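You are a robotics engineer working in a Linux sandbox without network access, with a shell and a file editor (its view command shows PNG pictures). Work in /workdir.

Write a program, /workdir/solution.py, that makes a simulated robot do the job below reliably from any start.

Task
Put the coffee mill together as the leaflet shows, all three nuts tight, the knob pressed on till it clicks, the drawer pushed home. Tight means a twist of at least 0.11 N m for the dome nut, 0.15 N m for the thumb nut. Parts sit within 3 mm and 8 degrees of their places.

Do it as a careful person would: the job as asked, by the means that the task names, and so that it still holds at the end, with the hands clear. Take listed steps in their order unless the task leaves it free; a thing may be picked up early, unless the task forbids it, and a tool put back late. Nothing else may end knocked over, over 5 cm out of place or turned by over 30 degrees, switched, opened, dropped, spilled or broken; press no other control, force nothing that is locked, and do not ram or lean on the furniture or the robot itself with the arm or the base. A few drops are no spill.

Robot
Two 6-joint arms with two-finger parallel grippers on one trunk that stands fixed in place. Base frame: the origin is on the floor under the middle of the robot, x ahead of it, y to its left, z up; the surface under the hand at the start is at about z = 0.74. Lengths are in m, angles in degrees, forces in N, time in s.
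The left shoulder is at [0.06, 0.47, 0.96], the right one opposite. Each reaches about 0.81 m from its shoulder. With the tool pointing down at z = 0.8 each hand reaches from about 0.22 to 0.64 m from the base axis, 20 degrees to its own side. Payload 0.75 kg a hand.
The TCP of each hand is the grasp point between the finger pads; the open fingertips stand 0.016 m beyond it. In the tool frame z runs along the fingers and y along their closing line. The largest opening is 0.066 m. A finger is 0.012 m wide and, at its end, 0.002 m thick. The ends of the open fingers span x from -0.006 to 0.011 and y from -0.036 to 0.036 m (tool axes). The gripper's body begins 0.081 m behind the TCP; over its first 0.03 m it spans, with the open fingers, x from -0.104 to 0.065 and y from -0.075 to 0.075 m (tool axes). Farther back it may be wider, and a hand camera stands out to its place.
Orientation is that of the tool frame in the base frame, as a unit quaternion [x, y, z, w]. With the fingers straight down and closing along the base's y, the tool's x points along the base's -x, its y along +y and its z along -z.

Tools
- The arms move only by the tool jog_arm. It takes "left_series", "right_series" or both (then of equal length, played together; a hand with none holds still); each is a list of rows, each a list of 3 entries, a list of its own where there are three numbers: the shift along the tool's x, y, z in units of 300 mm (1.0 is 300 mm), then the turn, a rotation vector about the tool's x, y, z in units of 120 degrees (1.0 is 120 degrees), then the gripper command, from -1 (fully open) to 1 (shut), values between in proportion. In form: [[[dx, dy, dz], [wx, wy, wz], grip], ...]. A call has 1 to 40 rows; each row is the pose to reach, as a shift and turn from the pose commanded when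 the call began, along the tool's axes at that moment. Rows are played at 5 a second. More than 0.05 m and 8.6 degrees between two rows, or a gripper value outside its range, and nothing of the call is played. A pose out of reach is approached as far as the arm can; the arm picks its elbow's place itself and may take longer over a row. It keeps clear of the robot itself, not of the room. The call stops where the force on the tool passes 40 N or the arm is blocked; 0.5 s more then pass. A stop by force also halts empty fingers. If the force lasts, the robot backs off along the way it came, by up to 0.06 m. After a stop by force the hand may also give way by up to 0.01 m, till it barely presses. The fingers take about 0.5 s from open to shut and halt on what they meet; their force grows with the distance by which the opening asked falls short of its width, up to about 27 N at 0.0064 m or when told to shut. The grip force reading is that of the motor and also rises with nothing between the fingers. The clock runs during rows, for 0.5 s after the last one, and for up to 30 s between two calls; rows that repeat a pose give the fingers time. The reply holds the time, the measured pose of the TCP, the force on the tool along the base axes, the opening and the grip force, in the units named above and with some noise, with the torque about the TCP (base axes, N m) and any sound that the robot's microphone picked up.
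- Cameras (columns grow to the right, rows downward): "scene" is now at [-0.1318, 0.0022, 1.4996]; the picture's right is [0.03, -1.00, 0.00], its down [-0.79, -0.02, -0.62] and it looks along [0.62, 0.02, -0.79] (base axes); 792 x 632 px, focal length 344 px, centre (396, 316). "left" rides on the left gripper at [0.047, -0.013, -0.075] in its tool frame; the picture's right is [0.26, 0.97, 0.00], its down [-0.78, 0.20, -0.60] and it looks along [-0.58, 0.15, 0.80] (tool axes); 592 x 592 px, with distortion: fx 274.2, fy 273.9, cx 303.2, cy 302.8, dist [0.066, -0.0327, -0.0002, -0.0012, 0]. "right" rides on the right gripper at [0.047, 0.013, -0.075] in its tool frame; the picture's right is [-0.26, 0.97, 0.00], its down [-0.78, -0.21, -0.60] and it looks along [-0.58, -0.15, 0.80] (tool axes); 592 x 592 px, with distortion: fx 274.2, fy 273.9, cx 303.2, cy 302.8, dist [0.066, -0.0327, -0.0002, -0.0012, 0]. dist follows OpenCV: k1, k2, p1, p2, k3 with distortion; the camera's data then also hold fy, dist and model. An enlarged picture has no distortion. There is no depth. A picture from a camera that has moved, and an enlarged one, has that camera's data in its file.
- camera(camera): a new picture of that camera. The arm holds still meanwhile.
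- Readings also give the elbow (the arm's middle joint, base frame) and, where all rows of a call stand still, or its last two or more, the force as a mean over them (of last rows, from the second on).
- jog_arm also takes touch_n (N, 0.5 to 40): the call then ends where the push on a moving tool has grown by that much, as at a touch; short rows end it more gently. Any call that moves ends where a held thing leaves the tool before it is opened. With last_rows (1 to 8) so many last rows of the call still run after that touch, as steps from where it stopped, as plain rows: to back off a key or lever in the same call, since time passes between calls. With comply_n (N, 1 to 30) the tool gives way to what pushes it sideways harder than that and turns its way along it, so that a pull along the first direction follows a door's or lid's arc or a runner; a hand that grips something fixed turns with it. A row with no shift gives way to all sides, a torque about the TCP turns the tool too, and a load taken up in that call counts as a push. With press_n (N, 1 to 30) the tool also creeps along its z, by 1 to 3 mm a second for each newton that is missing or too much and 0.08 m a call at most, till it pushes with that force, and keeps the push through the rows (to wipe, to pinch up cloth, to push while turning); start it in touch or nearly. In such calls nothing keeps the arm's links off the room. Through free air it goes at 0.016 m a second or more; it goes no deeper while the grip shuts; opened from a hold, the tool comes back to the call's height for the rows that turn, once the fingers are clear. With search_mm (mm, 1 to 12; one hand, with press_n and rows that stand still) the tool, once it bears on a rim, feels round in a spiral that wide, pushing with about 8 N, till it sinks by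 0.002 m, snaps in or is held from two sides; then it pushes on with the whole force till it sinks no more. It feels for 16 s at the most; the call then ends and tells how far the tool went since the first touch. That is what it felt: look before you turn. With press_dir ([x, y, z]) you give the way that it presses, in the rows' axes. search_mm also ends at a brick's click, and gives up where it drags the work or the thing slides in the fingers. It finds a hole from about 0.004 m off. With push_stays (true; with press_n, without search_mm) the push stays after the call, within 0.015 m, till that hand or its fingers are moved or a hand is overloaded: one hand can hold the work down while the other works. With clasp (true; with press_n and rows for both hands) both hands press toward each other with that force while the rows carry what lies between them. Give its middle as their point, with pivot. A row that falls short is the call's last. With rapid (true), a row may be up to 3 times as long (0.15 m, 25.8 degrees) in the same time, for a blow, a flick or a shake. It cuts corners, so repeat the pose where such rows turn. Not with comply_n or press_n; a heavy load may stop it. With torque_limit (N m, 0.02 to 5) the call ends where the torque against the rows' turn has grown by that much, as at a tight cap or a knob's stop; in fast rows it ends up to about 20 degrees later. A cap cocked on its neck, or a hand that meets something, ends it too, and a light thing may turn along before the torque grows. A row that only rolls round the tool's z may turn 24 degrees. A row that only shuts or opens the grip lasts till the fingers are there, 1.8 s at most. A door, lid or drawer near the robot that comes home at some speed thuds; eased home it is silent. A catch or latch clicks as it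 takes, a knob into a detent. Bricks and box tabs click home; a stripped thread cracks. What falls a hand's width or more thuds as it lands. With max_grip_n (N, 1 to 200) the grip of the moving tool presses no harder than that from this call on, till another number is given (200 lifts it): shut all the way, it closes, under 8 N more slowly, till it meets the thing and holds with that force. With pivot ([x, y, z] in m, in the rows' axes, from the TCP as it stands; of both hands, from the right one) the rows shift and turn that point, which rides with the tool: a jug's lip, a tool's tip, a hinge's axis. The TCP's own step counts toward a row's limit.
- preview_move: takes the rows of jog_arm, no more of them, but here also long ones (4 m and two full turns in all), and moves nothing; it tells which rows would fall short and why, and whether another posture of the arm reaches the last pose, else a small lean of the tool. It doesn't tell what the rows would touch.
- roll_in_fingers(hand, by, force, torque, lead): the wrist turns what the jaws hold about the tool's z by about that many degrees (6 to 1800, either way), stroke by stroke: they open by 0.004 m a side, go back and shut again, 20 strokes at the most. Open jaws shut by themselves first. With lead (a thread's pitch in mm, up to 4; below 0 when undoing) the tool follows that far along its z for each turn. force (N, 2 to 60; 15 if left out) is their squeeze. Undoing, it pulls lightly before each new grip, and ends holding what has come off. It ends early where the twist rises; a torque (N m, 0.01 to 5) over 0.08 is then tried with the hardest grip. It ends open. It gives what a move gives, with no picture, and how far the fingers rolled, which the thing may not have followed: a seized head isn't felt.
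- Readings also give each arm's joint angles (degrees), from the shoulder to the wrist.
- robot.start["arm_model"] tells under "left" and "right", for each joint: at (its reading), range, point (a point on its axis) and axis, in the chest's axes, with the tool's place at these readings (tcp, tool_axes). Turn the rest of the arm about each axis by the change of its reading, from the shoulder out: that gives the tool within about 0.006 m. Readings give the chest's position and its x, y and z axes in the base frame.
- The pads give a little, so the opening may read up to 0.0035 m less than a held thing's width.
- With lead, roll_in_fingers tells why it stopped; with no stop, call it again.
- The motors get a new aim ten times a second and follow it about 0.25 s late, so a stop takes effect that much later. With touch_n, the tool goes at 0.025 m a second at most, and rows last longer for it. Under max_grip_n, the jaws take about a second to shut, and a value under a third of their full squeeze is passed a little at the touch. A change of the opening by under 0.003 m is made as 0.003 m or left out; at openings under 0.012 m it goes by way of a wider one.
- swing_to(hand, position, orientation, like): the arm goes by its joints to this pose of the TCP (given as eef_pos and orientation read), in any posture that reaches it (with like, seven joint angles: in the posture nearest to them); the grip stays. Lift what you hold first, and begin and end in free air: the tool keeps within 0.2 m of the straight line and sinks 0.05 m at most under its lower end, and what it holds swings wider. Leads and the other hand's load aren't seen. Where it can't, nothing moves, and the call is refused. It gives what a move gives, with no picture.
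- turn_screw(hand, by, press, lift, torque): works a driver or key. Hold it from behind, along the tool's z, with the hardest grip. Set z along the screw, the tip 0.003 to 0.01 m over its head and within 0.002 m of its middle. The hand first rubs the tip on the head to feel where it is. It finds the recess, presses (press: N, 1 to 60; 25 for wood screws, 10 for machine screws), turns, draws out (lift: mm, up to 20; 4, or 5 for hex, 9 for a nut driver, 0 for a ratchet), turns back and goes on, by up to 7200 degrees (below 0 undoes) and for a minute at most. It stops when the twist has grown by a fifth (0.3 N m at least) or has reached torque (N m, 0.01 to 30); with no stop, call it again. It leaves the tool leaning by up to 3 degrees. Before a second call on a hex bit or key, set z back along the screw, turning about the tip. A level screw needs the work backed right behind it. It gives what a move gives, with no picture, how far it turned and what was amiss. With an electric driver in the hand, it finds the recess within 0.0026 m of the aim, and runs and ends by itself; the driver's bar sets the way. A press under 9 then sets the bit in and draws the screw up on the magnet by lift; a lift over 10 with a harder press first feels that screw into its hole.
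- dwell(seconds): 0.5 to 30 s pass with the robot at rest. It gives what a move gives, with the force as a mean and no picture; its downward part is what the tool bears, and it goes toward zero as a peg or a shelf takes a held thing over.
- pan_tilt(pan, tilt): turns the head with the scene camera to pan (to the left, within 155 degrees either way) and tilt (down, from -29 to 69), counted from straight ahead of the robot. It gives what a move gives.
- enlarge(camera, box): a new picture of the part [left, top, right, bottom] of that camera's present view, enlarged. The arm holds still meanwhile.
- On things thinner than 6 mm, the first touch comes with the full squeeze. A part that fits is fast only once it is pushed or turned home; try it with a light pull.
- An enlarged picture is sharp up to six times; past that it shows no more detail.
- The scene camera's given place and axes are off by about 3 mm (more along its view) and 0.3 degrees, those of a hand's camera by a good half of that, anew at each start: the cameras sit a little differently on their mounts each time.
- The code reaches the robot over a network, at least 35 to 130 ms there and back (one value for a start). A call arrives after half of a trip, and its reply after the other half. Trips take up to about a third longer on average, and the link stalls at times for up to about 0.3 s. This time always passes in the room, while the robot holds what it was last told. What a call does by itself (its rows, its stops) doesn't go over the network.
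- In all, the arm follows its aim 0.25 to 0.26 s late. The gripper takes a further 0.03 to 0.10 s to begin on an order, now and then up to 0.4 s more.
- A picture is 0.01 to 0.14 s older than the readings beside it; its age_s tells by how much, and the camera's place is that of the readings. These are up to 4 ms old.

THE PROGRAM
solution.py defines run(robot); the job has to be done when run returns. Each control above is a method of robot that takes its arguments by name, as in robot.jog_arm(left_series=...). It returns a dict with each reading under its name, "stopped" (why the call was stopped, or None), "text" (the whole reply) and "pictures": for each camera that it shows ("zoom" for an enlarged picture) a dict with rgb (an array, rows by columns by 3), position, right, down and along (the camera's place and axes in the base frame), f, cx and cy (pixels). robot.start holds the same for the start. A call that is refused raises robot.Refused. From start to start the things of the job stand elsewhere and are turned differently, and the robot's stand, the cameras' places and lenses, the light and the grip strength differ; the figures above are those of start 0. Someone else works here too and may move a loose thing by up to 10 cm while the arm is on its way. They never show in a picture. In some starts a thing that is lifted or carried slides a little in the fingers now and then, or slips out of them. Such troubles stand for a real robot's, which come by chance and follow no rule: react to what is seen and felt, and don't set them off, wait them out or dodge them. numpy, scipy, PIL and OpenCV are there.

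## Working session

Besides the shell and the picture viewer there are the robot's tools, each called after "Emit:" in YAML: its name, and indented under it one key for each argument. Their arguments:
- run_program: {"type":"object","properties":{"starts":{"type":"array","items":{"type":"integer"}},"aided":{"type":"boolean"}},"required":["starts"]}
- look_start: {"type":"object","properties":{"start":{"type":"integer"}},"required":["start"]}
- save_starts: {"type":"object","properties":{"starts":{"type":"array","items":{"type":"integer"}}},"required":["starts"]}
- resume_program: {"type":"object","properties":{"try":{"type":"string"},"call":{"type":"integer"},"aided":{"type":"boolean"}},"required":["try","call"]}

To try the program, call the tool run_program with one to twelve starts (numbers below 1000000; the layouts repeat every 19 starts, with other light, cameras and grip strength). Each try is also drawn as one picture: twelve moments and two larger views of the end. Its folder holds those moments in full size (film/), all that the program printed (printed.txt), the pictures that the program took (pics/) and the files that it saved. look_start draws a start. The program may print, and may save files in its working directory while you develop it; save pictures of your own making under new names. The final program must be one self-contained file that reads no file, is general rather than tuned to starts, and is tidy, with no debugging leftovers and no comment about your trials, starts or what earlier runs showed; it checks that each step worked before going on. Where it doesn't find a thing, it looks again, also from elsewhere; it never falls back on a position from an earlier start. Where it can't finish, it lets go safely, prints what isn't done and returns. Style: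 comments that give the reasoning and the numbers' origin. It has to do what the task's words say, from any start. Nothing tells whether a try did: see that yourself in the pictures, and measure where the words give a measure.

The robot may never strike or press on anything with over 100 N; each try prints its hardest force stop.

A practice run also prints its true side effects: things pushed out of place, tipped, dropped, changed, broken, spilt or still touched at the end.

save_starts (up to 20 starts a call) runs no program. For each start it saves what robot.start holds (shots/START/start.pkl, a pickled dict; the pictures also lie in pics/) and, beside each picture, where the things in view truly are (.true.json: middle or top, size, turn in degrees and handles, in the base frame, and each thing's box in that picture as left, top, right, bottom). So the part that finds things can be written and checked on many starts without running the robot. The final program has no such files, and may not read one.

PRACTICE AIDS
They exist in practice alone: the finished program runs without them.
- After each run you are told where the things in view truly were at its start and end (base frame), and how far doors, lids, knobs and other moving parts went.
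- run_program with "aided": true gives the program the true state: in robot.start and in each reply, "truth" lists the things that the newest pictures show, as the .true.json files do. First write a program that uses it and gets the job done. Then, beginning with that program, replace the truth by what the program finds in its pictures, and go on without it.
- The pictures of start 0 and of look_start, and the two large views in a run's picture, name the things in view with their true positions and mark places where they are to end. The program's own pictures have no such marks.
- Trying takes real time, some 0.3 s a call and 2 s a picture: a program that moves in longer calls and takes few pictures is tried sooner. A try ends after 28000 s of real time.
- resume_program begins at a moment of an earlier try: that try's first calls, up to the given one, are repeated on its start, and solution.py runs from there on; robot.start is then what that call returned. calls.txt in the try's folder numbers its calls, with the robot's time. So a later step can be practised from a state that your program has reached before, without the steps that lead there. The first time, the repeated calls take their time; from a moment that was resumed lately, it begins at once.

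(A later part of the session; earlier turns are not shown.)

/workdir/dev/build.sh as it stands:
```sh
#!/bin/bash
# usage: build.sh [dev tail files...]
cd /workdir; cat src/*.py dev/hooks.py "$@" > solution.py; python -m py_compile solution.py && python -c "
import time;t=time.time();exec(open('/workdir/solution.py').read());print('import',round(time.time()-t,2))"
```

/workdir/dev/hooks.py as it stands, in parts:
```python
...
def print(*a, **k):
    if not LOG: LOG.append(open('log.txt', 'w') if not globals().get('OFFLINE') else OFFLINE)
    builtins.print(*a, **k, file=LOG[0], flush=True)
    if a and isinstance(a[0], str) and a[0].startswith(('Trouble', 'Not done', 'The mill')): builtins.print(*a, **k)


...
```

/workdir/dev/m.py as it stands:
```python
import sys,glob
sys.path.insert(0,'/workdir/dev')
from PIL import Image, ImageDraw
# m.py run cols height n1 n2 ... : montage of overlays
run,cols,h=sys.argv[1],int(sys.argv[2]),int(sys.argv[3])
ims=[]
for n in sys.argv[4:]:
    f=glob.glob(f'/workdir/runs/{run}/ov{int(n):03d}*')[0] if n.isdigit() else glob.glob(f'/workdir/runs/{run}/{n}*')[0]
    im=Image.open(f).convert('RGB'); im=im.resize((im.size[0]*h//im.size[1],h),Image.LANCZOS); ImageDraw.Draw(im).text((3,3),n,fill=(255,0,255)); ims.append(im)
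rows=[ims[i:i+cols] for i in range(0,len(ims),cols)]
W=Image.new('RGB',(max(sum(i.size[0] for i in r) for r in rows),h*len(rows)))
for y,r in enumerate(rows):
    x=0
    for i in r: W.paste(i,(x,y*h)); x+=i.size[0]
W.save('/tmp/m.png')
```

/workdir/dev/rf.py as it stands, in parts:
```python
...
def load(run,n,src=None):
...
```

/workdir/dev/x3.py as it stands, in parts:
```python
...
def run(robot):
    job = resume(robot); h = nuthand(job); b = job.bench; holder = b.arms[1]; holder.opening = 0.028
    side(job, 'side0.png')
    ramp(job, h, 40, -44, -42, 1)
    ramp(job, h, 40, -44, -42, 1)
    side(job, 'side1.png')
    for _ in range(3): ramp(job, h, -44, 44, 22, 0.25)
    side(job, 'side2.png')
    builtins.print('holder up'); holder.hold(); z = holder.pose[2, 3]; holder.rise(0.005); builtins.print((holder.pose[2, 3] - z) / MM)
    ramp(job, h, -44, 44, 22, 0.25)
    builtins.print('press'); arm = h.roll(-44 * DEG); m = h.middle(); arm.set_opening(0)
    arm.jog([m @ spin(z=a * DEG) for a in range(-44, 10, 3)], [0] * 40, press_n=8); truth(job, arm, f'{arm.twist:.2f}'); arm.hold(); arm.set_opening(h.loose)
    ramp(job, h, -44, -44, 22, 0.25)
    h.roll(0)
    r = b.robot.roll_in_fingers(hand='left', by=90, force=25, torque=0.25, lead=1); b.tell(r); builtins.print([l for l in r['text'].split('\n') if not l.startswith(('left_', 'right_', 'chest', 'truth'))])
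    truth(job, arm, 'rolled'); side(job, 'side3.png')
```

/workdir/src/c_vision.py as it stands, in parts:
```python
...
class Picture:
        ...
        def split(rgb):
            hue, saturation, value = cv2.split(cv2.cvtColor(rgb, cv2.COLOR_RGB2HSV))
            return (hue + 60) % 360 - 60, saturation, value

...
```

```bash
cd /workdir; sed -i 's/40, -44, -42, 1/40, -44, -21, 1/' dev/x3.py; bash dev/build.sh dev/blob.py dev/x_common.py dev/x3.py; python dev/m.py 044_start1 1 600 side0; cat src/d_parts.py
```

```text
# ---------------------------------------------------------------- the parts and the hand
# All sizes were measured by fitting these models to close pictures. Each part's origin is the
# middle of its underside as it sits in the mill.

def with_opening(s):
    return s.line((-29, -62, 11), (-29, -62, 45.3)).line((-29, -62, 45.3), (29, -62, 45.3)).line((29, -62, 45.3), (29, -62, 11))


def case_shape():
    """x runs along the studs; the drawer's opening faces -y."""
    s = Shape(1.5).rectangle(-86, 86, -66, 66, 80).rectangle(-86, 86, -66, 66, 72.5)
    s.rectangle(-23.6, 23.6, -23.6, 23.6, 80).rectangle(-16, 16, -16, 16, 72).circle(10.3, 72.3)
    s.rectangle(-87.6, 87.6, -67.4, 67.4, 6.5).block(-87.6, 87.6, -67.4, 67.4, 0, 6.5)
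    with_opening(s).block(-82, 82, -62, 62, 6.5, 72)
    for side in (-1, 1):
        s.block(23.6 * side, 86 * side, -66, 66, 72.5, 80).block(-25, 25, 23.6 * side, 66 * side, 72.5, 80)
        s.drum(3, 80, 3, 92, (70 * side, 0), (True, False)).circle(2.1, 93, (70 * side, 0))
        s.line((82 * side, -62, 8), (82 * side, -62, 72)).line((82 * side, 62, 8), (82 * side, 62, 72))
    return s


def cone_shape():
    s = Shape(0.7).drum(4, 0, 4, 12, rims=(True, False)).drum(13.9, 14.8, 6.85, 32.2).drum(3.95, 32.2, 3.95, 92.6)
    return s.block(-2.7, 2.7, -2.7, 2.7, 92.6, 102.7).drum(2.5, 103, 2.5, 111, rims=(False, False)).circle(1.6, 112)


def square_shape():
    """The square on the cone burr's shaft. Only the crank cares how it is turned."""
    s = Shape(0.3)
    for a, b in product((-1, 1), repeat=2):
        s.line((2.8 * a, 0, 103), (2.8 * a, 2.4 * b, 103)).line((0, 2.8 * a, 103), (2.4 * b, 2.8 * a, 103))
        s.line((2.65 * a, 2.65 * b, 93.5), (2.65 * a, 2.65 * b, 102))
        s.line((2.8 * a, 0, 92.6), (2.8 * a, 2.4 * b, 92.6)).line((0, 2.8 * a, 92.6), (2.4 * b, 2.8 * a, 92.6))
    return s.block(-2.7, 2.7, -2.7, 2.7, 92.6, 102.7).solid([(x, y, z) for x, y in product((-1.8, 1.8), repeat=2) for z in (103, 112)])


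def hopper_shape():
    """x runs along the ears, y along the bridge that carries the middle ring."""
    s = Shape(1.0).drum(25, 0, 25, 14, rims=(True, False)).drum(25, 14, 41, 38, rims=(False, True), wall=3.5)
    s.circle(37.5, 38).drum(11, 29, 11, 38, rims=(False, True)).circle(7.7, 38)
    for a, b in product((-1, 1), repeat=2):
        s.line((3.2 * a, 11 * b, 38), (3.2 * a, 36 * b, 38))
        s.line((24 * a, 10.5 * b, 3), (81 * a, 10.5 * b, 3)).line((24 * a, 10.5 * b, 0), (81 * a, 10.5 * b, 0))
        s.line((81 * a, 0, 3), (81 * a, 10.5 * b, 3))
    s.circle(4, 3, (70, 0)).circle(4, 3, (-70, 0))
    return s.block(-81, 81, -10.5, 10.5, 0, 3).block(-3.2, 3.2, -36, 36, 33, 38)


def crank_shape():
    """x runs from the hub to the pin."""
    s = Shape(0.7).box(-8.8, 8.8, -8.8, 8.8, 0, 10).rectangle(-3.5, 3.5, -3.5, 3.5, 10)
    s.box(8.8, 65, -5.3, 5.3, 0, 8).drum(8.7, 0, 8.7, 10, (72, 0))
    return s.drum(3.3, 10, 3.3, 23.5, (72, 0), (True, False)).circle(2.4, 25, (72, 0))


def drawer_shape():
    """The origin is under the back of the front panel; the box runs along +y."""
    s = Shape(1.0).rectangle(-28.3, 28.3, 0, 86.5, 0).rectangle(-28.3, 28.3, 0, 86.5, 33).rectangle(-24.3, 24.3, 0, 82.5, 33)
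    s.block(-28.3, 28.3, 0, 86.5, 0, 4).block(-28.3, 28.3, 82.5, 86.5, 0, 33)
    for side in (-1, 1):
        s.block(24.3 * side, 28.3 * side, 0, 86.5, 0, 33)
        s.line((28.3 * side, 0, 0), (28.3 * side, 0, 33)).line((28.3 * side, 86.5, 0), (28.3 * side, 86.5, 33))
    return s.box(-33, 33, -7.4, 0, 0, 40).block(-9, 9, -25, -7.4, 11, 29)


def knob_shape():
    s = Shape().drum(11, 0, 11, 14.4).drum(11, 14.4, 13.5, 18.8, rims=(False, True))
    return s.drum(13.5, 18.8, 14, 29, rims=(False, True)).drum(14, 29, 9, 34, rims=(False, True))


def finger_shape():
    """The finger on the tool's +y side, with y counted from its pad."""
    s = Shape(1.0).line((7.3, 0, 15.6), (-0.9, -0.1, 15.3)).line((-0.9, -0.1, 15.3), (-24.8, 6.5, -50.5))
    s.line((8.2, 3.2, 15.5), (16.4, 19.7, -24))
    s.solid([*product((-6, 11), (0, 3), (16,)), *product((-16, 17), (1, 20), (-24,)),
             *product((-27, 25), (6, 27), (-58,))])
    return s.block(-27, 25, 2, 30, -81, -58)


SQUARE = square_shape()
OPENING = with_opening(Shape(1.5))
FINGER = finger_shape()
# The gripper's body as the task gives it, the hand camera before it and the wrist behind it.
HAND = Shape().block(-104, 65, -75, 75, -111, -81).block(32, 66, -28, 28, -81, -61).block(-104, 50, -50, 50, -230, -111)
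FOREARM = Shape().block(-35, 35, -35, 35, -30, 310)  # from the elbow along z
PAD = np.array([2, 0, 11]) * MM  # the middle of the fingers' last centimetre
TIPS = np.array([2, 0, 16]) * MM

ALL_ROUND = range(0, 360, 15)
TILTS = (-30, -15, 0, 10, 20, 30, 40, 48)  # beyond 48 degrees the gripper's body meets the table
Grip = namedtuple("Grip", "tool width")


def grips(site, width, turns=ALL_ROUND, tilts=TILTS, pad=PAD):
    """Tool poses in a part's frame that put the pads on both sides of site (mm). The closing line is
    level: along y, turned about z. The fingers point down, tilted about that line. With the usual
    tilts the site is raised, so that the fingertips stay as high as they are when upright."""
    found = []
    for turn, tilt in product(turns, tilts):
        tool = spin(z=turn * DEG) @ spin(y=np.pi - tilt * DEG) @ shift(*-pad)
        dip = -carry(tool, FINGER.corners)[:, 2].min() - 5 * MM if tilts is TILTS else 0
        found.append(Grip(shift(*np.array(site) * MM + dip * UP) @ tool, width * MM))
    return found


class Kind:
    """A sort of thing. period is the turn about z after which it is the same again, 0 if it is round.
    mark = (colour, radius, point) names a patch of colour by which it is first spotted. leans are the
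    turns about y, from upright, in which it can rest on the table. holds are its grips when it stands
    upright, lying_holds those when it does not."""

    def __init__(self, name, shape, period, mark, holds=(), leans=(0,), lying_holds=()):
        self.name, self.shape, self.period = name, shape, period * DEG
        self.colour, self.patch, self.mark = mark[0], mark[1] * MM, np.array(mark[2]) * MM
        self.grips, self.lying_grips = holds, lying_holds
        rests = [spin(y=lean * DEG) for lean in leans]
        self.rests = [shift(z=-carry(rest, shape.corners)[:, 2].min()) @ rest for rest in rests]

    def grips_at(self, p):
        return self.grips if upright(p) else self.lying_grips or self.grips


def all_sides(height, width):
    """Grips for a part that lies on its side or on its head, with the closing line along its y."""
    return grips((0, 0, height), width, (0, 180), range(-180, 180, 10))


# The case is held between the wall of its recess and the long edge of its top.
CASE = Kind("case", case_shape(), 360, ("brown", 45, (0, 0, 80)),
            [grip for y in (-44.8, 44.8) for grip in grips((0, y, 79), 42.4, (0, 180))])
CONE = Kind("cone burr", cone_shape(), 0, ("dull", 10, (0, 0, 20)),
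            grips((0, 0, 50), 7.9, tilts=range(-60, 91, 10)), (0, 96.5), all_sides(50, 7.9))
RING = Kind("ring burr", Shape(0.7).box(-23, 23, -23, 23, 0, 8).drum(20, 8, 20, 22).circle(16.4, 22), 90,
            ("grey", 20, (0, 0, 14)), grips((0, 0, 16), 40), (0, 102, 180), all_sides(4, 46))
HOPPER = Kind("hopper", hopper_shape(), 180, ("brown", 30, (0, 0, 25)),
              grips((0, 0, 34), 22, (60, 75, 90, 105, 120, 240, 255, 270, 285, 300)))
# A nut is turned about the tool's z, so it has to be held on that axis.
ON_AXIS = PAD * [0, 1, 1]
THUMB_NUT = Kind("thumb nut", Shape().drum(7.2, 0, 7.2, 8, rims=(True, False)).drum(10.45, 8, 10.45, 22).circle(4.1, 22), 0,
                 ("brass", 8, (0, 0, 17)), grips((0, 0, 16), 20.9, pad=ON_AXIS), (0, 90, 180), all_sides(14, 20.9))
BUSH = Kind("bush", Shape().drum(6.9, 0, 6.9, 9, rims=(True, False)).drum(11, 9, 11, 18).circle(5.05, 18), 0,
            ("brass", 8, (0, 0, 15)), grips((0, 0, 15), 22), (0, 90, 180), all_sides(13, 22))
SPRING = Kind("spring", Shape().drum(7.4, 0.8, 7.4, 14.2).circle(4.5, 14.2), 0,
              ("grey", 6, (0, 0, 9)), grips((0, 0, 9), 14.8), (0, 90), all_sides(8, 14.8))
COLLAR = Kind("collar", Shape(rough=0.5).drum(15.55, 0, 15.55, 9).circle(5, 9), 0, ("black", 12, (0, 0, 6)), grips((0, 0, 7), 31.4))
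CRANK = Kind("crank", crank_shape(), 360, ("black", 25, (36, 0, 5)), grips((0, 0, 7), 17.6, (0, 180)))
DOME_NUT = Kind("dome nut", Shape().drum(12, 0, 12, 9.5).drum(12, 9.5, 11, 13, rims=(False, True)).block(-4, 4, -4, 4, 13, 15),
                0, ("grey", 9, (0, 0, 13)), grips((0, 0, 7.5), 24, pad=ON_AXIS), (0, 90, 180), all_sides(6, 24))
KNOB = Kind("knob", knob_shape(), 0, ("red", 12, (0, 0, 19)), grips((0, 0, 25), 27.8), (0, 82, 180), all_sides(24, 27.8))
DRAWER = Kind("drawer", drawer_shape(), 360, ("brown", 16, (0, -4, 33)),
              grips((0, 24, 25), 56.6, (90, 270)) + grips((0, -3.7, 36), 7.4, (0, 180)))
# What only stands in the way: the block that the parts came on, with its pegs, and the leaflet on its stand.
BLOCK = Kind("parts block", Shape(1.5).box(-70, 70, -24, 24, 0, 15).block(-58, 58, -4, 4, 15, 24), 180, ("grey", 35, (0, 0, 15)))
LEAFLET = Kind("leaflet", Shape(4).loop((-210, -97, 1), (210, -97, 1), (210, 44, 263), (-210, 44, 263))
               .solid([(x, *yz) for x in (-210, 210) for yz in ((-97, 0), (44, 263), (96, 0))]), 360, ("grey", 110, (0, -25, 130)))
TOPS = {BLOCK: 0.016, CASE: 0.08}  # the heights of the flat tops on which a small part may stand instead of the table
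```

Emit:
resume_program:
  try: "041_start1"
  call: 916
  aided: true

```text
start 1: the program ran to its end; ended at 1522 s after 100 calls; force stops 0; side effects: cm crank is still touched; picture: runs/045_start1/film.png
truly, at the start (base frame, m): mill case middle [0.374, 0.015, 0.786], turned 111.0 degrees; cone burr middle [0.433, 0.292, 0.796], turned -53.0 degrees; ring burr middle [0.575, 0.14, 0.751], turned 68.0 degrees; bean hopper middle [0.397, -0.265, 0.759], turned -110.0 degrees; shaft bush middle [0.503, 0.524, 0.749], turned -99.0 degrees; burr spring middle [0.321, 0.227, 0.748], turned 91.0 degrees; thrust collar middle [0.6, -0.22, 0.744], turned 178.0 degrees; mill crank middle [0.562, 0.029, 0.752], turned 112.0 degrees; grounds drawer middle [0.558, -0.081, 0.76], turned 72.0 degrees; thumb nut middle [0.504, 0.264, 0.751], turned -94.0 degrees; thumb nut middle [0.645, -0.183, 0.751], turned 68.0 degrees; dome nut middle [0.521, -0.275, 0.748], turned 28.0 degrees; crank knob middle [0.582, -0.418, 0.753], turned 148.0 degrees
truly, at the end (base frame, m): mill case middle [0.369, 0.033, 0.786], turned 36.0 degrees; cone burr middle [0.371, 0.032, 0.856], turned 29.0 degrees; ring burr middle [0.369, 0.033, 0.823], turned 35.0 degrees; bean hopper middle [0.37, 0.033, 0.839], turned 36.0 degrees; shaft bush middle [0.371, 0.033, 0.858], turned -144.0 degrees; burr spring middle [0.371, 0.033, 0.875], turned 109.0 degrees; thrust collar middle [0.372, 0.032, 0.887], turned -134.0 degrees; mill crank middle [0.394, 0.003, 0.904], turned -52.0 degrees; grounds drawer middle [0.558, -0.081, 0.76], turned 72.0 degrees; thumb nut middle [0.312, -0.008, 0.835], turned -150.0 degrees; thumb nut middle [0.426, 0.074, 0.835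], turned 85.0 degrees; dome nut middle [0.373, 0.031, 0.912], turned 76.0 degrees; crank knob middle [0.582, -0.418, 0.753], turned 148.0 degrees; coffee mill leaflet middle [0.758, 0.14, 0.873], turned -88.0 degrees; parts block middle [0.5, 0.39, 0.752], turned -90.0 degrees
 [0.904, 0.921] cz 0.903
-22 read -22.4 twist 0.04 gap 22.7 z -0.6 | crank -51 play 1 tilts 4 2 nut 190 z [0.904, 0.921] cz 0.903
0 read -0.5 twist 0.05 gap 22.7 z -0.3 | crank -50 play 3 tilts 4 2 nut 169 z [0.904, 0.921] cz 0.903
22 read 22.0 twist 0.06 gap 22.7 z -0.3 | crank -50 play 3 tilts 3 2 nut 146 z [0.904, 0.921] cz 0.904
44 read 43.7 twist 0.10 gap 22.7 z -0.3 | crank -50 play 3 tilts 3 2 nut 124 z [0.904, 0.921] cz 0.904
open crank -50 play 3 tilts 3 2 nut 124 z [0.904, 0.921] cz 0.904
-- ramp -44 44 idle 0.01 miss [1.3 0.3 0.2]
-44 read -43.6 twist -0.08 gap 22.9 z 0.2 | crank -49 play 4 tilts 3 2 nut 124 z [0.904, 0.921] cz 0.904
-22 read -22.3 twist 0.01 gap 22.9 z 0.1 | crank -50 play 8 tilts 3 2 nut 108 z [0.904, 0.921] cz 0.904
0 read -0.1 twist 0.09 gap 22.9 z -0.0 | crank -50 play 8 tilts 3 2 nut 86 z [0.904, 0.921] cz 0.904
22 read 22.0 twist 0.00 gap 22.9 z -0.0 | crank -49 play 9 tilts 3 2 nut 63 z [0.904, 0.921] cz 0.904
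44 read 43.2 twist 0.22 gap 22.9 z -0.1 | crank -50 play 13 tilts 2 2 nut 47 z [0.904, 0.921] cz 0.904
open crank -50 play 9 tilts 3 2 nut 47 z [0.904, 0.921] cz 0.904
-- ramp -44 44 idle 0.01 miss [0.9 0.5 0.2]
-44 read -43.8 twist 0.01 gap 23.1 z 0.1 | crank -51 play 7 tilts 2 2 nut 46 z [0.904, 0.921] cz 0.904
-22 read -23.0 twist 0.18 gap 22.7 z 0.2 | crank -53 play 14 tilts 3 3 nut 47 z [0.904, 0.921] cz 0.904
0 read -1.6 twist 0.39 gap 22.9 z 0.3 | crank -54 play 18 tilts 3 3 nut 46 z [0.904, 0.921] cz 0.904
open crank -51 play 7 tilts 3 2 nut 47 z [0.904, 0.921] cz 0.904
holder up
-0.5980057123466942
-- ramp -44 44 idle -0.01 miss [ 0.1 -0.9  0.1]
-44 read -44.0 twist -0.00 gap 23.1 z -0.0 | crank -51 play 7 tilts 2 1 nut 47 z [0.904, 0.92] cz 0.904
-22 read -23.0 twist 0.18 gap 22.7 z 0.3 | crank -54 play 13 tilts 3 3 nut 47 z [0.904, 0.921] cz 0.904
0 read -1.4 twist 0.36 gap 22.9 z 0.1 | crank -55 play 18 tilts 3 3 nut 46 z [0.904, 0.921] cz 0.904
open crank -53 play 9 tilts 3 2 nut 47 z [0.904, 0.921] cz 0.904
press
0.28 crank -54 play 17 tilts 3 3 nut 46 z [0.904, 0.921] cz 0.904
-- ramp -44 -44 idle -0.03 miss [ 0.2 -0.2  0.9]
-44 read -44.1 twist 0.02 gap 22.9 z 0.9 | crank -53 play 8 tilts 3 2 nut 47 z [0.904, 0.921] cz 0.904
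open crank -53 play 8 tilts 3 2 nut 47 z [0.904, 0.921] cz 0.904
['t: 1521.6', 'head pan, tilt: [0.0, 48.1]', 'fingers rolled: 13.0', 'strokes: 2', 'stopped: the twist at the wrist rose to the torque asked for']
rolled crank -52 play 9 tilts 3 2 nut 47 z [0.904, 0.921] cz 0.904
```

```bash
cd /workdir; cat runs/045_start1/printed.txt | cut -c1-170 | head -60; python dev/m.py 045_start1 4 520 side0 side1 side2 side3
```

```text
-- ramp 40 -44 idle 0.01 miss [ 0.1 -0.6  0.1]
40 read 39.9 twist -0.02 gap 23.1 z 0.3 | crank -51 play 8 tilts 3 2 nut 54 z [0.904, 0.921] cz 0.904
19 read 19.3 twist -0.02 gap 23.1 z 0.2 | crank -41 play 4 tilts 3 2 nut 60 z [0.904, 0.921] cz 0.904
-2 read -1.4 twist -0.08 gap 23.1 z 0.1 | crank -41 play 3 tilts 4 2 nut 80 z [0.904, 0.921] cz 0.904
-23 read -22.3 twist -0.05 gap 22.9 z 0.1 | crank -42 play 2 tilts 4 3 nut 101 z [0.904, 0.921] cz 0.903
-44 read -43.8 twist -0.02 gap 23.1 z 0.1 | crank -42 play 0 tilts 4 3 nut 120 z [0.904, 0.921] cz 0.903
open crank -42 play 0 tilts 4 2 nut 120 z [0.904, 0.921] cz 0.903
-- ramp 40 -44 idle -0.03 miss [-0.3 -0.7 -0.1]
40 read 40.3 twist -0.00 gap 22.9 z -0.1 | crank -42 play 0 tilts 4 2 nut 119 z [0.904, 0.921] cz 0.903
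19 read 19.3 twist -0.06 gap 22.7 z -0.3 | crank -41 play 0 tilts 4 2 nut 139 z [0.904, 0.921] cz 0.903
-2 read -1.3 twist -0.06 gap 22.7 z -0.3 | crank -41 play 0 tilts 5 3 nut 159 z [0.904, 0.921] cz 0.903
-23 read -22.4 twist -0.07 gap 22.7 z -0.2 | crank -41 play 0 tilts 5 3 nut 180 z [0.904, 0.921] cz 0.903
-44 read -43.6 twist -0.06 gap 22.7 z -0.2 | crank -41 play 0 tilts 5 3 nut 200 z [0.904, 0.921] cz 0.903
open crank -41 play 0 tilts 4 2 nut 200 z [0.904, 0.921] cz 0.903
-- ramp -44 44 idle -0.09 miss [ 0.5 -0.1 -0.4]
-44 read -43.7 twist 0.02 gap 22.7 z -0.6 | crank -41 play 0 tilts 4 2 nut 200 z [0.904, 0.921] cz 0.903
-22 read -22.4 twist 0.04 gap 22.7 z -0.6 | crank -51 play 1 tilts 4 2 nut 190 z [0.904, 0.921] cz 0.903
0 read -0.5 twist 0.05 gap 22.7 z -0.3 | crank -50 play 3 tilts 4 2 nut 169 z [0.904, 0.921] cz 0.903
22 read 22.0 twist 0.06 gap 22.7 z -0.3 | crank -50 play 3 tilts 3 2 nut 146 z [0.904, 0.921] cz 0.904
44 read 43.7 twist 0.10 gap 22.7 z -0.3 | crank -50 play 3 tilts 3 2 nut 124 z [0.904, 0.921] cz 0.904
open crank -50 play 3 tilts 3 2 nut 124 z [0.904, 0.921] cz 0.904
-- ramp -44 44 idle 0.01 miss [1.3 0.3 0.2]
-44 read -43.6 twist -0.08 gap 22.9 z 0.2 | crank -49 play 4 tilts 3 2 nut 124 z [0.904, 0.921] cz 0.904
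-22 read -22.3 twist 0.01 gap 22.9 z 0.1 | crank -50 play 8 tilts 3 2 nut 108 z [0.904, 0.921] cz 0.904
0 read -0.1 twist 0.09 gap 22.9 z -0.0 | crank -50 play 8 tilts 3 2 nut 86 z [0.904, 0.921] cz 0.904
22 read 22.0 twist 0.00 gap 22.9 z -0.0 | crank -49 play 9 tilts 3 2 nut 63 z [0.904, 0.921] cz 0.904
44 read 43.2 twist 0.22 gap 22.9 z -0.1 | crank -50 play 13 tilts 2 2 nut 47 z [0.904, 0.921] cz 0.904
open crank -50 play 9 tilts 3 2 nut 47 z [0.904, 0.921] cz 0.904
-- ramp -44 44 idle 0.01 miss [0.9 0.5 0.2]
-44 read -43.8 twist 0.01 gap 23.1 z 0.1 | crank -51 play 7 tilts 2 2 nut 46 z [0.904, 0.921] cz 0.904
-22 read -23.0 twist 0.18 gap 22.7 z 0.2 | crank -53 play 14 tilts 3 3 nut 47 z [0.904, 0.921] cz 0.904
0 read -1.6 twist 0.39 gap 22.9 z 0.3 | crank -54 play 18 tilts 3 3 nut 46 z [0.904, 0.921] cz 0.904
open crank -51 play 7 tilts 3 2 nut 47 z [0.904, 0.921] cz 0.904
holder up
-0.5980057123466942
-- ramp -44 44 idle -0.01 miss [ 0.1 -0.9  0.1]
-44 read -44.0 twist -0.00 gap 23.1 z -0.0 | crank -51 play 7 tilts 2 1 nut 47 z [0.904, 0.92] cz 0.904
-22 read -23.0 twist 0.18 gap 22.7 z 0.3 | crank -54 play 13 tilts 3 3 nut 47 z [0.904, 0.921] cz 0.904
0 read -1.4 twist 0.36 gap 22.9 z 0.1 | crank -55 play 18 tilts 3 3 nut 46 z [0.904, 0.921] cz 0.904
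open crank -53 play 9 tilts 3 2 nut 47 z [0.904, 0.921] cz 0.904
press
0.28 crank -54 play 17 tilts 3 3 nut 46 z [0.904, 0.921] cz 0.904
-- ramp -44 -44 idle -0.03 miss [ 0.2 -0.2  0.9]
-44 read -44.1 twist 0.02 gap 22.9 z 0.9 | crank -53 play 8 tilts 3 2 nut 47 z [0.904, 0.921] cz 0.904
open crank -53 play 8 tilts 3 2 nut 47 z [0.904, 0.921] cz 0.904
['t: 1521.6', 'head pan, tilt: [0.0, 48.1]', 'fingers rolled: 13.0', 'strokes: 2', 'stopped: the twist at the wrist rose to the torque asked for']
rolled crank -52 play 9 tilts 3 2 nut 47 z [0.904, 0.921] cz 0.904
```

View /tmp/m.png

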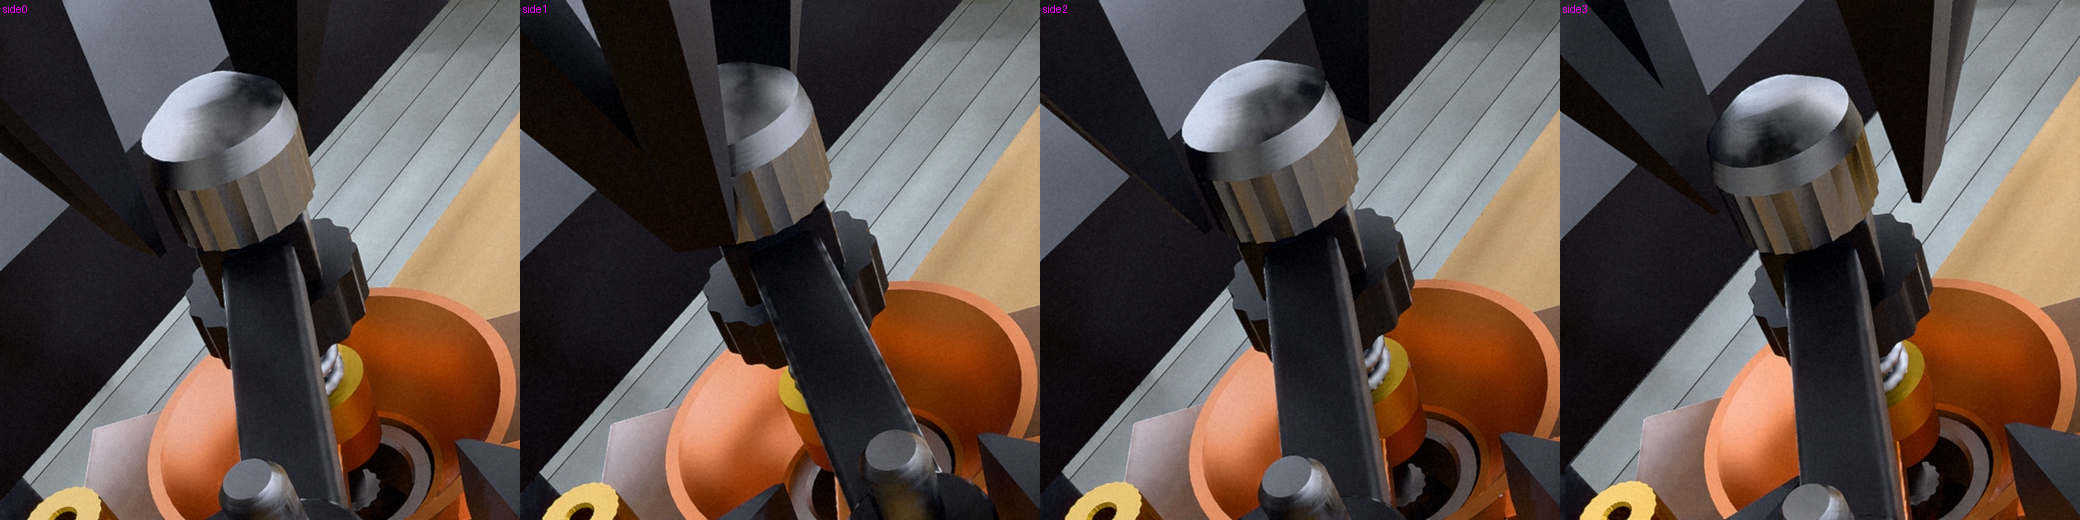

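```bash
cd /workdir; cat dev/yaws.py; python dev/yaws.py 041_start17 041_start18 041_start10 041_start1 2>&1 | cut -c1-150 | awk 'length>0' | head -150
```

```text
import pickle,glob,sys,re
for run in sys.argv[1:]:
    print('==',run); last=None
    marks={}
    for l in open(f'/workdir/runs/{run}/log.txt'):
        m=re.match(r' fit (\d+)',l)
        if m: n=int(m[1])
        elif l.startswith(('===','crank left','hold','pressed')): marks.setdefault(n,[]).append(' '.join(l.split()[:3]))
    on=False
    for f in sorted(glob.glob(f'/workdir/runs/{run}/fit*.pkl')):
        n=int(f[-7:-4]); on=on or any('s11' in m for m in marks.get(n,[]))
        if not on: continue
        T={t['name']:t for t in pickle.load(open(f,'rb'))['truth'] if t['centre'][0]<1}
        if all(k in T for k in ('cone burr','mill crank','mill case')):
            c,k,m=(T[x]['yaw'] for x in ('cone burr','mill crank','mill case'))
            row=(round((k-m+180)%360-180),round((k-c+45)%90-45),T['mill crank']['tilt'],T['cone burr']['tilt'],round((T['dome nut']['yaw']-c)%360) if 'dome nut' in T else None)
            if row!=last or n in marks: print(n,'crank',row[0],'play',row[1],'tilts',row[2:4],'nut',row[4],marks.get(n,''))
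            last=row
        elif n in marks: print(n,marks[n])
== 041_start17
99 crank 132 play 0 tilts (8, 1) nut 208 ['=== s11 at']
103 crank 132 play 0 tilts (8, 1) nut 252 
105 crank 131 play 0 tilts (6, 1) nut 254 
106 crank 131 play 0 tilts (7, 1) nut 254 ['=== dome_on at', 'hold 2.5 left']
108 crank 131 play 0 tilts (7, 1) nut 254 ['crank left 324']
109 crank 86 play 0 tilts (7, 1) nut 214 ['crank left 280']
110 crank 66 play 0 tilts (6, 0) nut 147 ['crank left 259']
111 crank -22 play 0 tilts (8, 2) nut 146 ['crank left 171']
112 crank -100 play 0 tilts (8, 2) nut 135 ['crank left 94']
113 crank 170 play 0 tilts (8, 1) nut 135 ['crank left 3']
115 crank 166 play 0 tilts (7, 1) nut 50 
116 crank 166 play 1 tilts (6, 1) nut 359 
117 crank 172 play 10 tilts (1, 1) nut 354 
118 crank 163 play 12 tilts (1, 1) nut 283 
119 crank 164 play 12 tilts (2, 2) nut 282 ['crank left 163']
120 crank 76 play 11 tilts (1, 1) nut 282 ['crank left 76']
121 crank 1 play 12 tilts (2, 2) nut 283 ['crank left 1', '=== s12 at']
133 crank -1 play 12 tilts (3, 2) nut 283 
134 crank -1 play 12 tilts (2, 2) nut 283 
136 crank -1 play 12 tilts (2, 2) nut 283 ['pressed 15 [-1.8']
137 crank 0 play 12 tilts (2, 2) nut 283 ['=== s13 at']
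151 crank 0 play 12 tilts (2, 2) nut 283 ['=== s14 at']
== 041_start18
107 crank 110 play 0 tilts (8, 2) nut 327 ['=== s11 at']
111 crank 110 play 0 tilts (8, 2) nut 95 
113 crank 110 play 0 tilts (7, 1) nut 95 
114 crank 110 play 0 tilts (8, 2) nut 95 ['=== dome_on at', 'hold 4.5 left']
116 crank 110 play 0 tilts (8, 2) nut 95 ['crank left 2']
118 crank 116 play 0 tilts (8, 2) nut 28 
119 crank 107 play 0 tilts (8, 2) nut 333 
120 crank 106 play 10 tilts (2, 2) nut 233 
121 crank 103 play 11 tilts (2, 2) nut 194 
122 crank 111 play 11 tilts (2, 2) nut 183 
123 crank 99 play 12 tilts (2, 2) nut 136 
124 crank 99 play 11 tilts (2, 2) nut 136 ['crank left 99']
125 crank 12 play 11 tilts (2, 2) nut 136 ['crank left 12']
126 crank 2 play 12 tilts (2, 2) nut 137 ['crank left 2', '=== s12 at']
132 crank 2 play 12 tilts (2, 2) nut 136 
133 crank 2 play 12 tilts (2, 2) nut 137 
134 crank 2 play 12 tilts (2, 2) nut 137 ['pressed 15 [']
135 crank 5 play 12 tilts (2, 2) nut 137 ['=== s13 at']
145 crank 5 play 12 tilts (2, 2) nut 136 
147 crank 5 play 11 tilts (2, 2) nut 136 
148 crank 5 play 12 tilts (2, 2) nut 137 
149 crank 4 play 12 tilts (2, 2) nut 137 
151 crank 4 play 11 tilts (2, 2) nut 136 
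153 crank 3 play 11 tilts (2, 2) nut 136 ['=== s14 at']
== 041_start10
96 crank -78 play 0 tilts (8, 2) nut 322 ['=== s11 at']
100 crank -78 play 0 tilts (8, 2) nut 342 
102 crank -77 play 0 tilts (7, 2) nut 341 
103 crank -77 play 0 tilts (8, 2) nut 341 ['=== dome_on at', 'hold 3.3 right']
105 crank -77 play 0 tilts (8, 2) nut 341 ['crank left 21']
106 crank -97 play 0 tilts (7, 2) nut 340 ['crank left 0']
108 crank -101 play 0 tilts (8, 2) nut 305 
109 crank -101 play 0 tilts (8, 2) nut 231 
110 crank -101 play 10 tilts (2, 2) nut 208 
111 crank -96 play 10 tilts (2, 2) nut 85 
112 crank -103 play 12 tilts (2, 2) nut 12 
113 crank -100 play 12 tilts (2, 2) nut 12 ['crank left 259']
114 crank 173 play 11 tilts (2, 2) nut 12 ['crank left 172']
115 crank 87 play 12 tilts (1, 1) nut 13 ['crank left 87']
116 crank 23 play 12 tilts (1, 1) nut 13 ['crank left 22']
117 crank -15 play 12 tilts (1, 1) nut 13 ['crank left -16']
118 crank 0 play 12 tilts (1, 1) nut 13 ['crank left 0', '=== s12 at']
124 crank -1 play 11 tilts (1, 1) nut 13 
125 crank 0 play 12 tilts (1, 1) nut 13 
126 crank 0 play 12 tilts (1, 1) nut 13 ['pressed 15 [']
127 crank -3 play 12 tilts (2, 2) nut 13 ['=== s13 at']
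== 041_start1
98 crank 158 play 0 tilts (7, 1) nut 104 ['=== s11 at']
101 crank 158 play 0 tilts (7, 1) nut 103 
102 crank 158 play 0 tilts (7, 1) nut 133 
103 crank 158 play 0 tilts (7, 1) nut 132 
104 crank 158 play 0 tilts (6, 0) nut 131 
105 crank 158 play 0 tilts (7, 1) nut 131 ['=== dome_on at', 'hold 2.8 left']
107 crank 158 play 0 tilts (7, 1) nut 131 ['crank left 247']
108 crank 156 play 0 tilts (7, 1) nut 46 ['crank left 245']
109 crank 72 play -1 tilts (7, 1) nut 41 ['crank left 164']
110 crank -8 play 0 tilts (7, 1) nut 36 ['crank left 84']
111 crank -35 play 0 tilts (7, 1) nut 340 ['crank left 55']
112 crank -76 play 0 tilts (8, 1) nut 326 ['crank left 15']
113 crank -77 play 0 tilts (7, 1) nut 312 ['crank left 15']
114 crank -79 play 0 tilts (7, 1) nut 301 ['crank left 11']
115 crank -81 play 0 tilts (7, 1) nut 293 ['crank left 9']
117 crank -86 play 0 tilts (8, 2) nut 208 
118 crank -84 play 0 tilts (7, 1) nut 331 
119 crank -85 play 1 tilts (8, 2) nut 308 
120 crank -87 play 9 tilts (3, 2) nut 54 
121 crank -88 play 9 tilts (3, 2) nut 47 
122 crank -87 play 8 tilts (3, 2) nut 47 ['crank left -87']
123 crank -64 play 7 tilts (3, 2) nut 109 ['crank left -64']
124 crank -12 play 5 tilts (3, 2) nut 120 ['crank left -11']
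125 crank -2 play 5 tilts (4, 2) nut 120 ['crank left -1', '=== s12 at']
135 crank -3 play 5 tilts (5, 3) nut 120 
136 crank -3 play 5 tilts (4, 3) nut 120 
137 crank -3 play 5 tilts (4, 3) nut 120 ['pressed 15 [']
138 crank -8 play 2 tilts (5, 3) nut 120 ['=== s13 at']
149 crank -10 play 0 tilts (4, 2) nut 120 
153 crank -10 play 0 tilts (4, 2) nut 119 ['=== s14 at']
```

```bash
cd /workdir; cat > /tmp/z.py <<'E'
import pickle,glob,sys
for run,ns in (('041_start17',(106,116,117,119)),('041_start18',(114,119,120,124)),('041_start10',(103,109,110,113)),('041_start1',(105,119,120,122))):
  for n in ns:
    T={t['name']:t for t in pickle.load(open(f'/workdir/runs/{run}/fit{n:03d}.pkl','rb'))['truth'] if t['centre'][0]<1}
    print(run,n,' | '.join(f"{k.split()[-1]} {T[k]['foot_top_z'][0]*1000-740:.0f},{T[k]['centre'][2]*1000-740:.0f},{T[k]['foot_top_z'][1]*1000-740:.0f} t{T[k]['tilt']}" for k in ('cone burr','ring burr','shaft bush','burr spring','thrust collar','mill crank','dome nut') if k in T))
print(T['burr spring'],T['thrust collar'],T['mill crank'],T['dome nut'],T['cone burr'],sep='\n')
E
python /tmp/z.py
```

```text
041_start17 106 burr 60,116,173 t1 | burr 72,83,94 t0 | bush 109,118,127 t0 | spring 127,135,143 t0 | collar 143,147,152 t0 | crank 143,162,180 t7 | nut 169,177,185 t1
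041_start17 116 burr 60,116,172 t1 | burr 72,83,94 t0 | bush 109,118,127 t0 | spring 127,135,143 t0 | collar 143,148,152 t1 | crank 145,162,179 t6 | nut 165,173,181 t1
041_start17 117 burr 60,116,173 t1 | burr 72,83,94 t0 | bush 109,118,127 t0 | spring 127,135,143 t0 | collar 143,147,152 t0 | crank 151,165,178 t1 | nut 163,172,180 t1
041_start17 119 burr 60,116,173 t2 | burr 72,83,94 t0 | bush 109,118,127 t0 | spring 127,135,143 t0 | collar 143,147,152 t0 | crank 151,164,178 t2 | nut 163,172,180 t2
041_start18 114 burr 60,116,173 t2 | burr 72,83,94 t0 | bush 109,118,127 t0 | spring 127,135,143 t1 | collar 142,147,152 t1 | crank 142,161,180 t8 | nut 169,177,185 t2
041_start18 119 burr 60,116,173 t2 | burr 72,83,94 t0 | bush 109,118,127 t0 | spring 127,135,143 t1 | collar 142,147,152 t1 | crank 142,161,180 t8 | nut 165,174,182 t2
041_start18 120 burr 60,116,173 t2 | burr 72,83,94 t0 | bush 109,118,127 t0 | spring 127,135,143 t0 | collar 143,147,152 t0 | crank 149,164,178 t2 | nut 163,172,181 t2
041_start18 124 burr 60,116,173 t2 | burr 72,83,94 t0 | bush 109,118,127 t0 | spring 127,135,143 t0 | collar 143,147,152 t0 | crank 150,164,178 t2 | nut 163,172,180 t2
041_start10 103 burr 60,116,173 t2 | burr 72,83,94 t0 | bush 109,118,127 t0 | spring 127,135,143 t1 | collar 142,147,152 t1 | crank 143,161,180 t8 | nut 169,177,185 t2
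041_start10 109 burr 60,116,173 t2 | burr 72,83,94 t0 | bush 109,118,127 t0 | spring 127,135,143 t1 | collar 142,147,152 t1 | crank 143,161,180 t8 | nut 165,174,182 t2
041_start10 110 burr 60,116,173 t2 | burr 72,83,94 t0 | bush 109,118,127 t0 | spring 127,135,143 t0 | collar 143,147,152 t0 | crank 150,164,178 t2 | nut 163,172,181 t2
041_start10 113 burr 60,116,173 t2 | burr 72,83,94 t0 | bush 109,118,127 t0 | spring 127,135,143 t0 | collar 143,147,152 t0 | crank 150,164,178 t2 | nut 163,172,180 t2
041_start1 105 burr 60,116,172 t1 | burr 72,83,94 t0 | bush 109,118,127 t0 | spring 127,135,143 t0 | collar 143,147,152 t0 | crank 144,162,180 t7 | nut 169,177,185 t1
041_start1 119 burr 60,116,173 t2 | burr 72,83,94 t0 | bush 109,118,127 t0 | spring 127,135,143 t1 | collar 143,148,153 t2 | crank 143,161,180 t8 | nut 165,174,182 t2
041_start1 120 burr 60,116,173 t2 | burr 72,83,94 t0 | bush 109,118,127 t0 | spring 127,135,143 t0 | collar 143,147,152 t0 | crank 150,164,179 t3 | nut 164,172,181 t2
041_start1 122 burr 60,116,173 t2 | burr 72,83,94 t0 | bush 109,118,127 t0 | spring 127,135,143 t0 | collar 143,147,152 t0 | crank 149,164,179 t3 | nut 164,172,181 t2
{'name': 'burr spring', 'centre': [0.371, 0.032, 0.875], 'size': [0.015, 0.015, 0.016], 'yaw': 110.0, 'tilt': 0, 'foot_top_z': [0.867, 0.883]}
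{'name': 'thrust collar', 'centre': [0.371, 0.032, 0.887], 'size': [0.032, 0.032, 0.009], 'yaw': -134.0, 'tilt': 0, 'foot_top_z': [0.883, 0.892]}
{'name': 'mill crank', 'centre': [0.394, 0.003, 0.904], 'size': [0.09, 0.018, 0.025], 'yaw': -51.0, 'tilt': 3, 'foot_top_z': [0.889, 0.919]}
{'name': 'dome nut', 'centre': [0.372, 0.031, 0.912], 'size': [0.024, 0.024, 0.016], 'yaw': 78.0, 'tilt': 2, 'foot_top_z': [0.904, 0.921]}
{'name': 'cone burr', 'centre': [0.37, 0.032, 0.856], 'size': [0.028, 0.028, 0.112], 'yaw': 31.0, 'tilt': 2, 'foot_top_z': [0.8, 0.913]}
```

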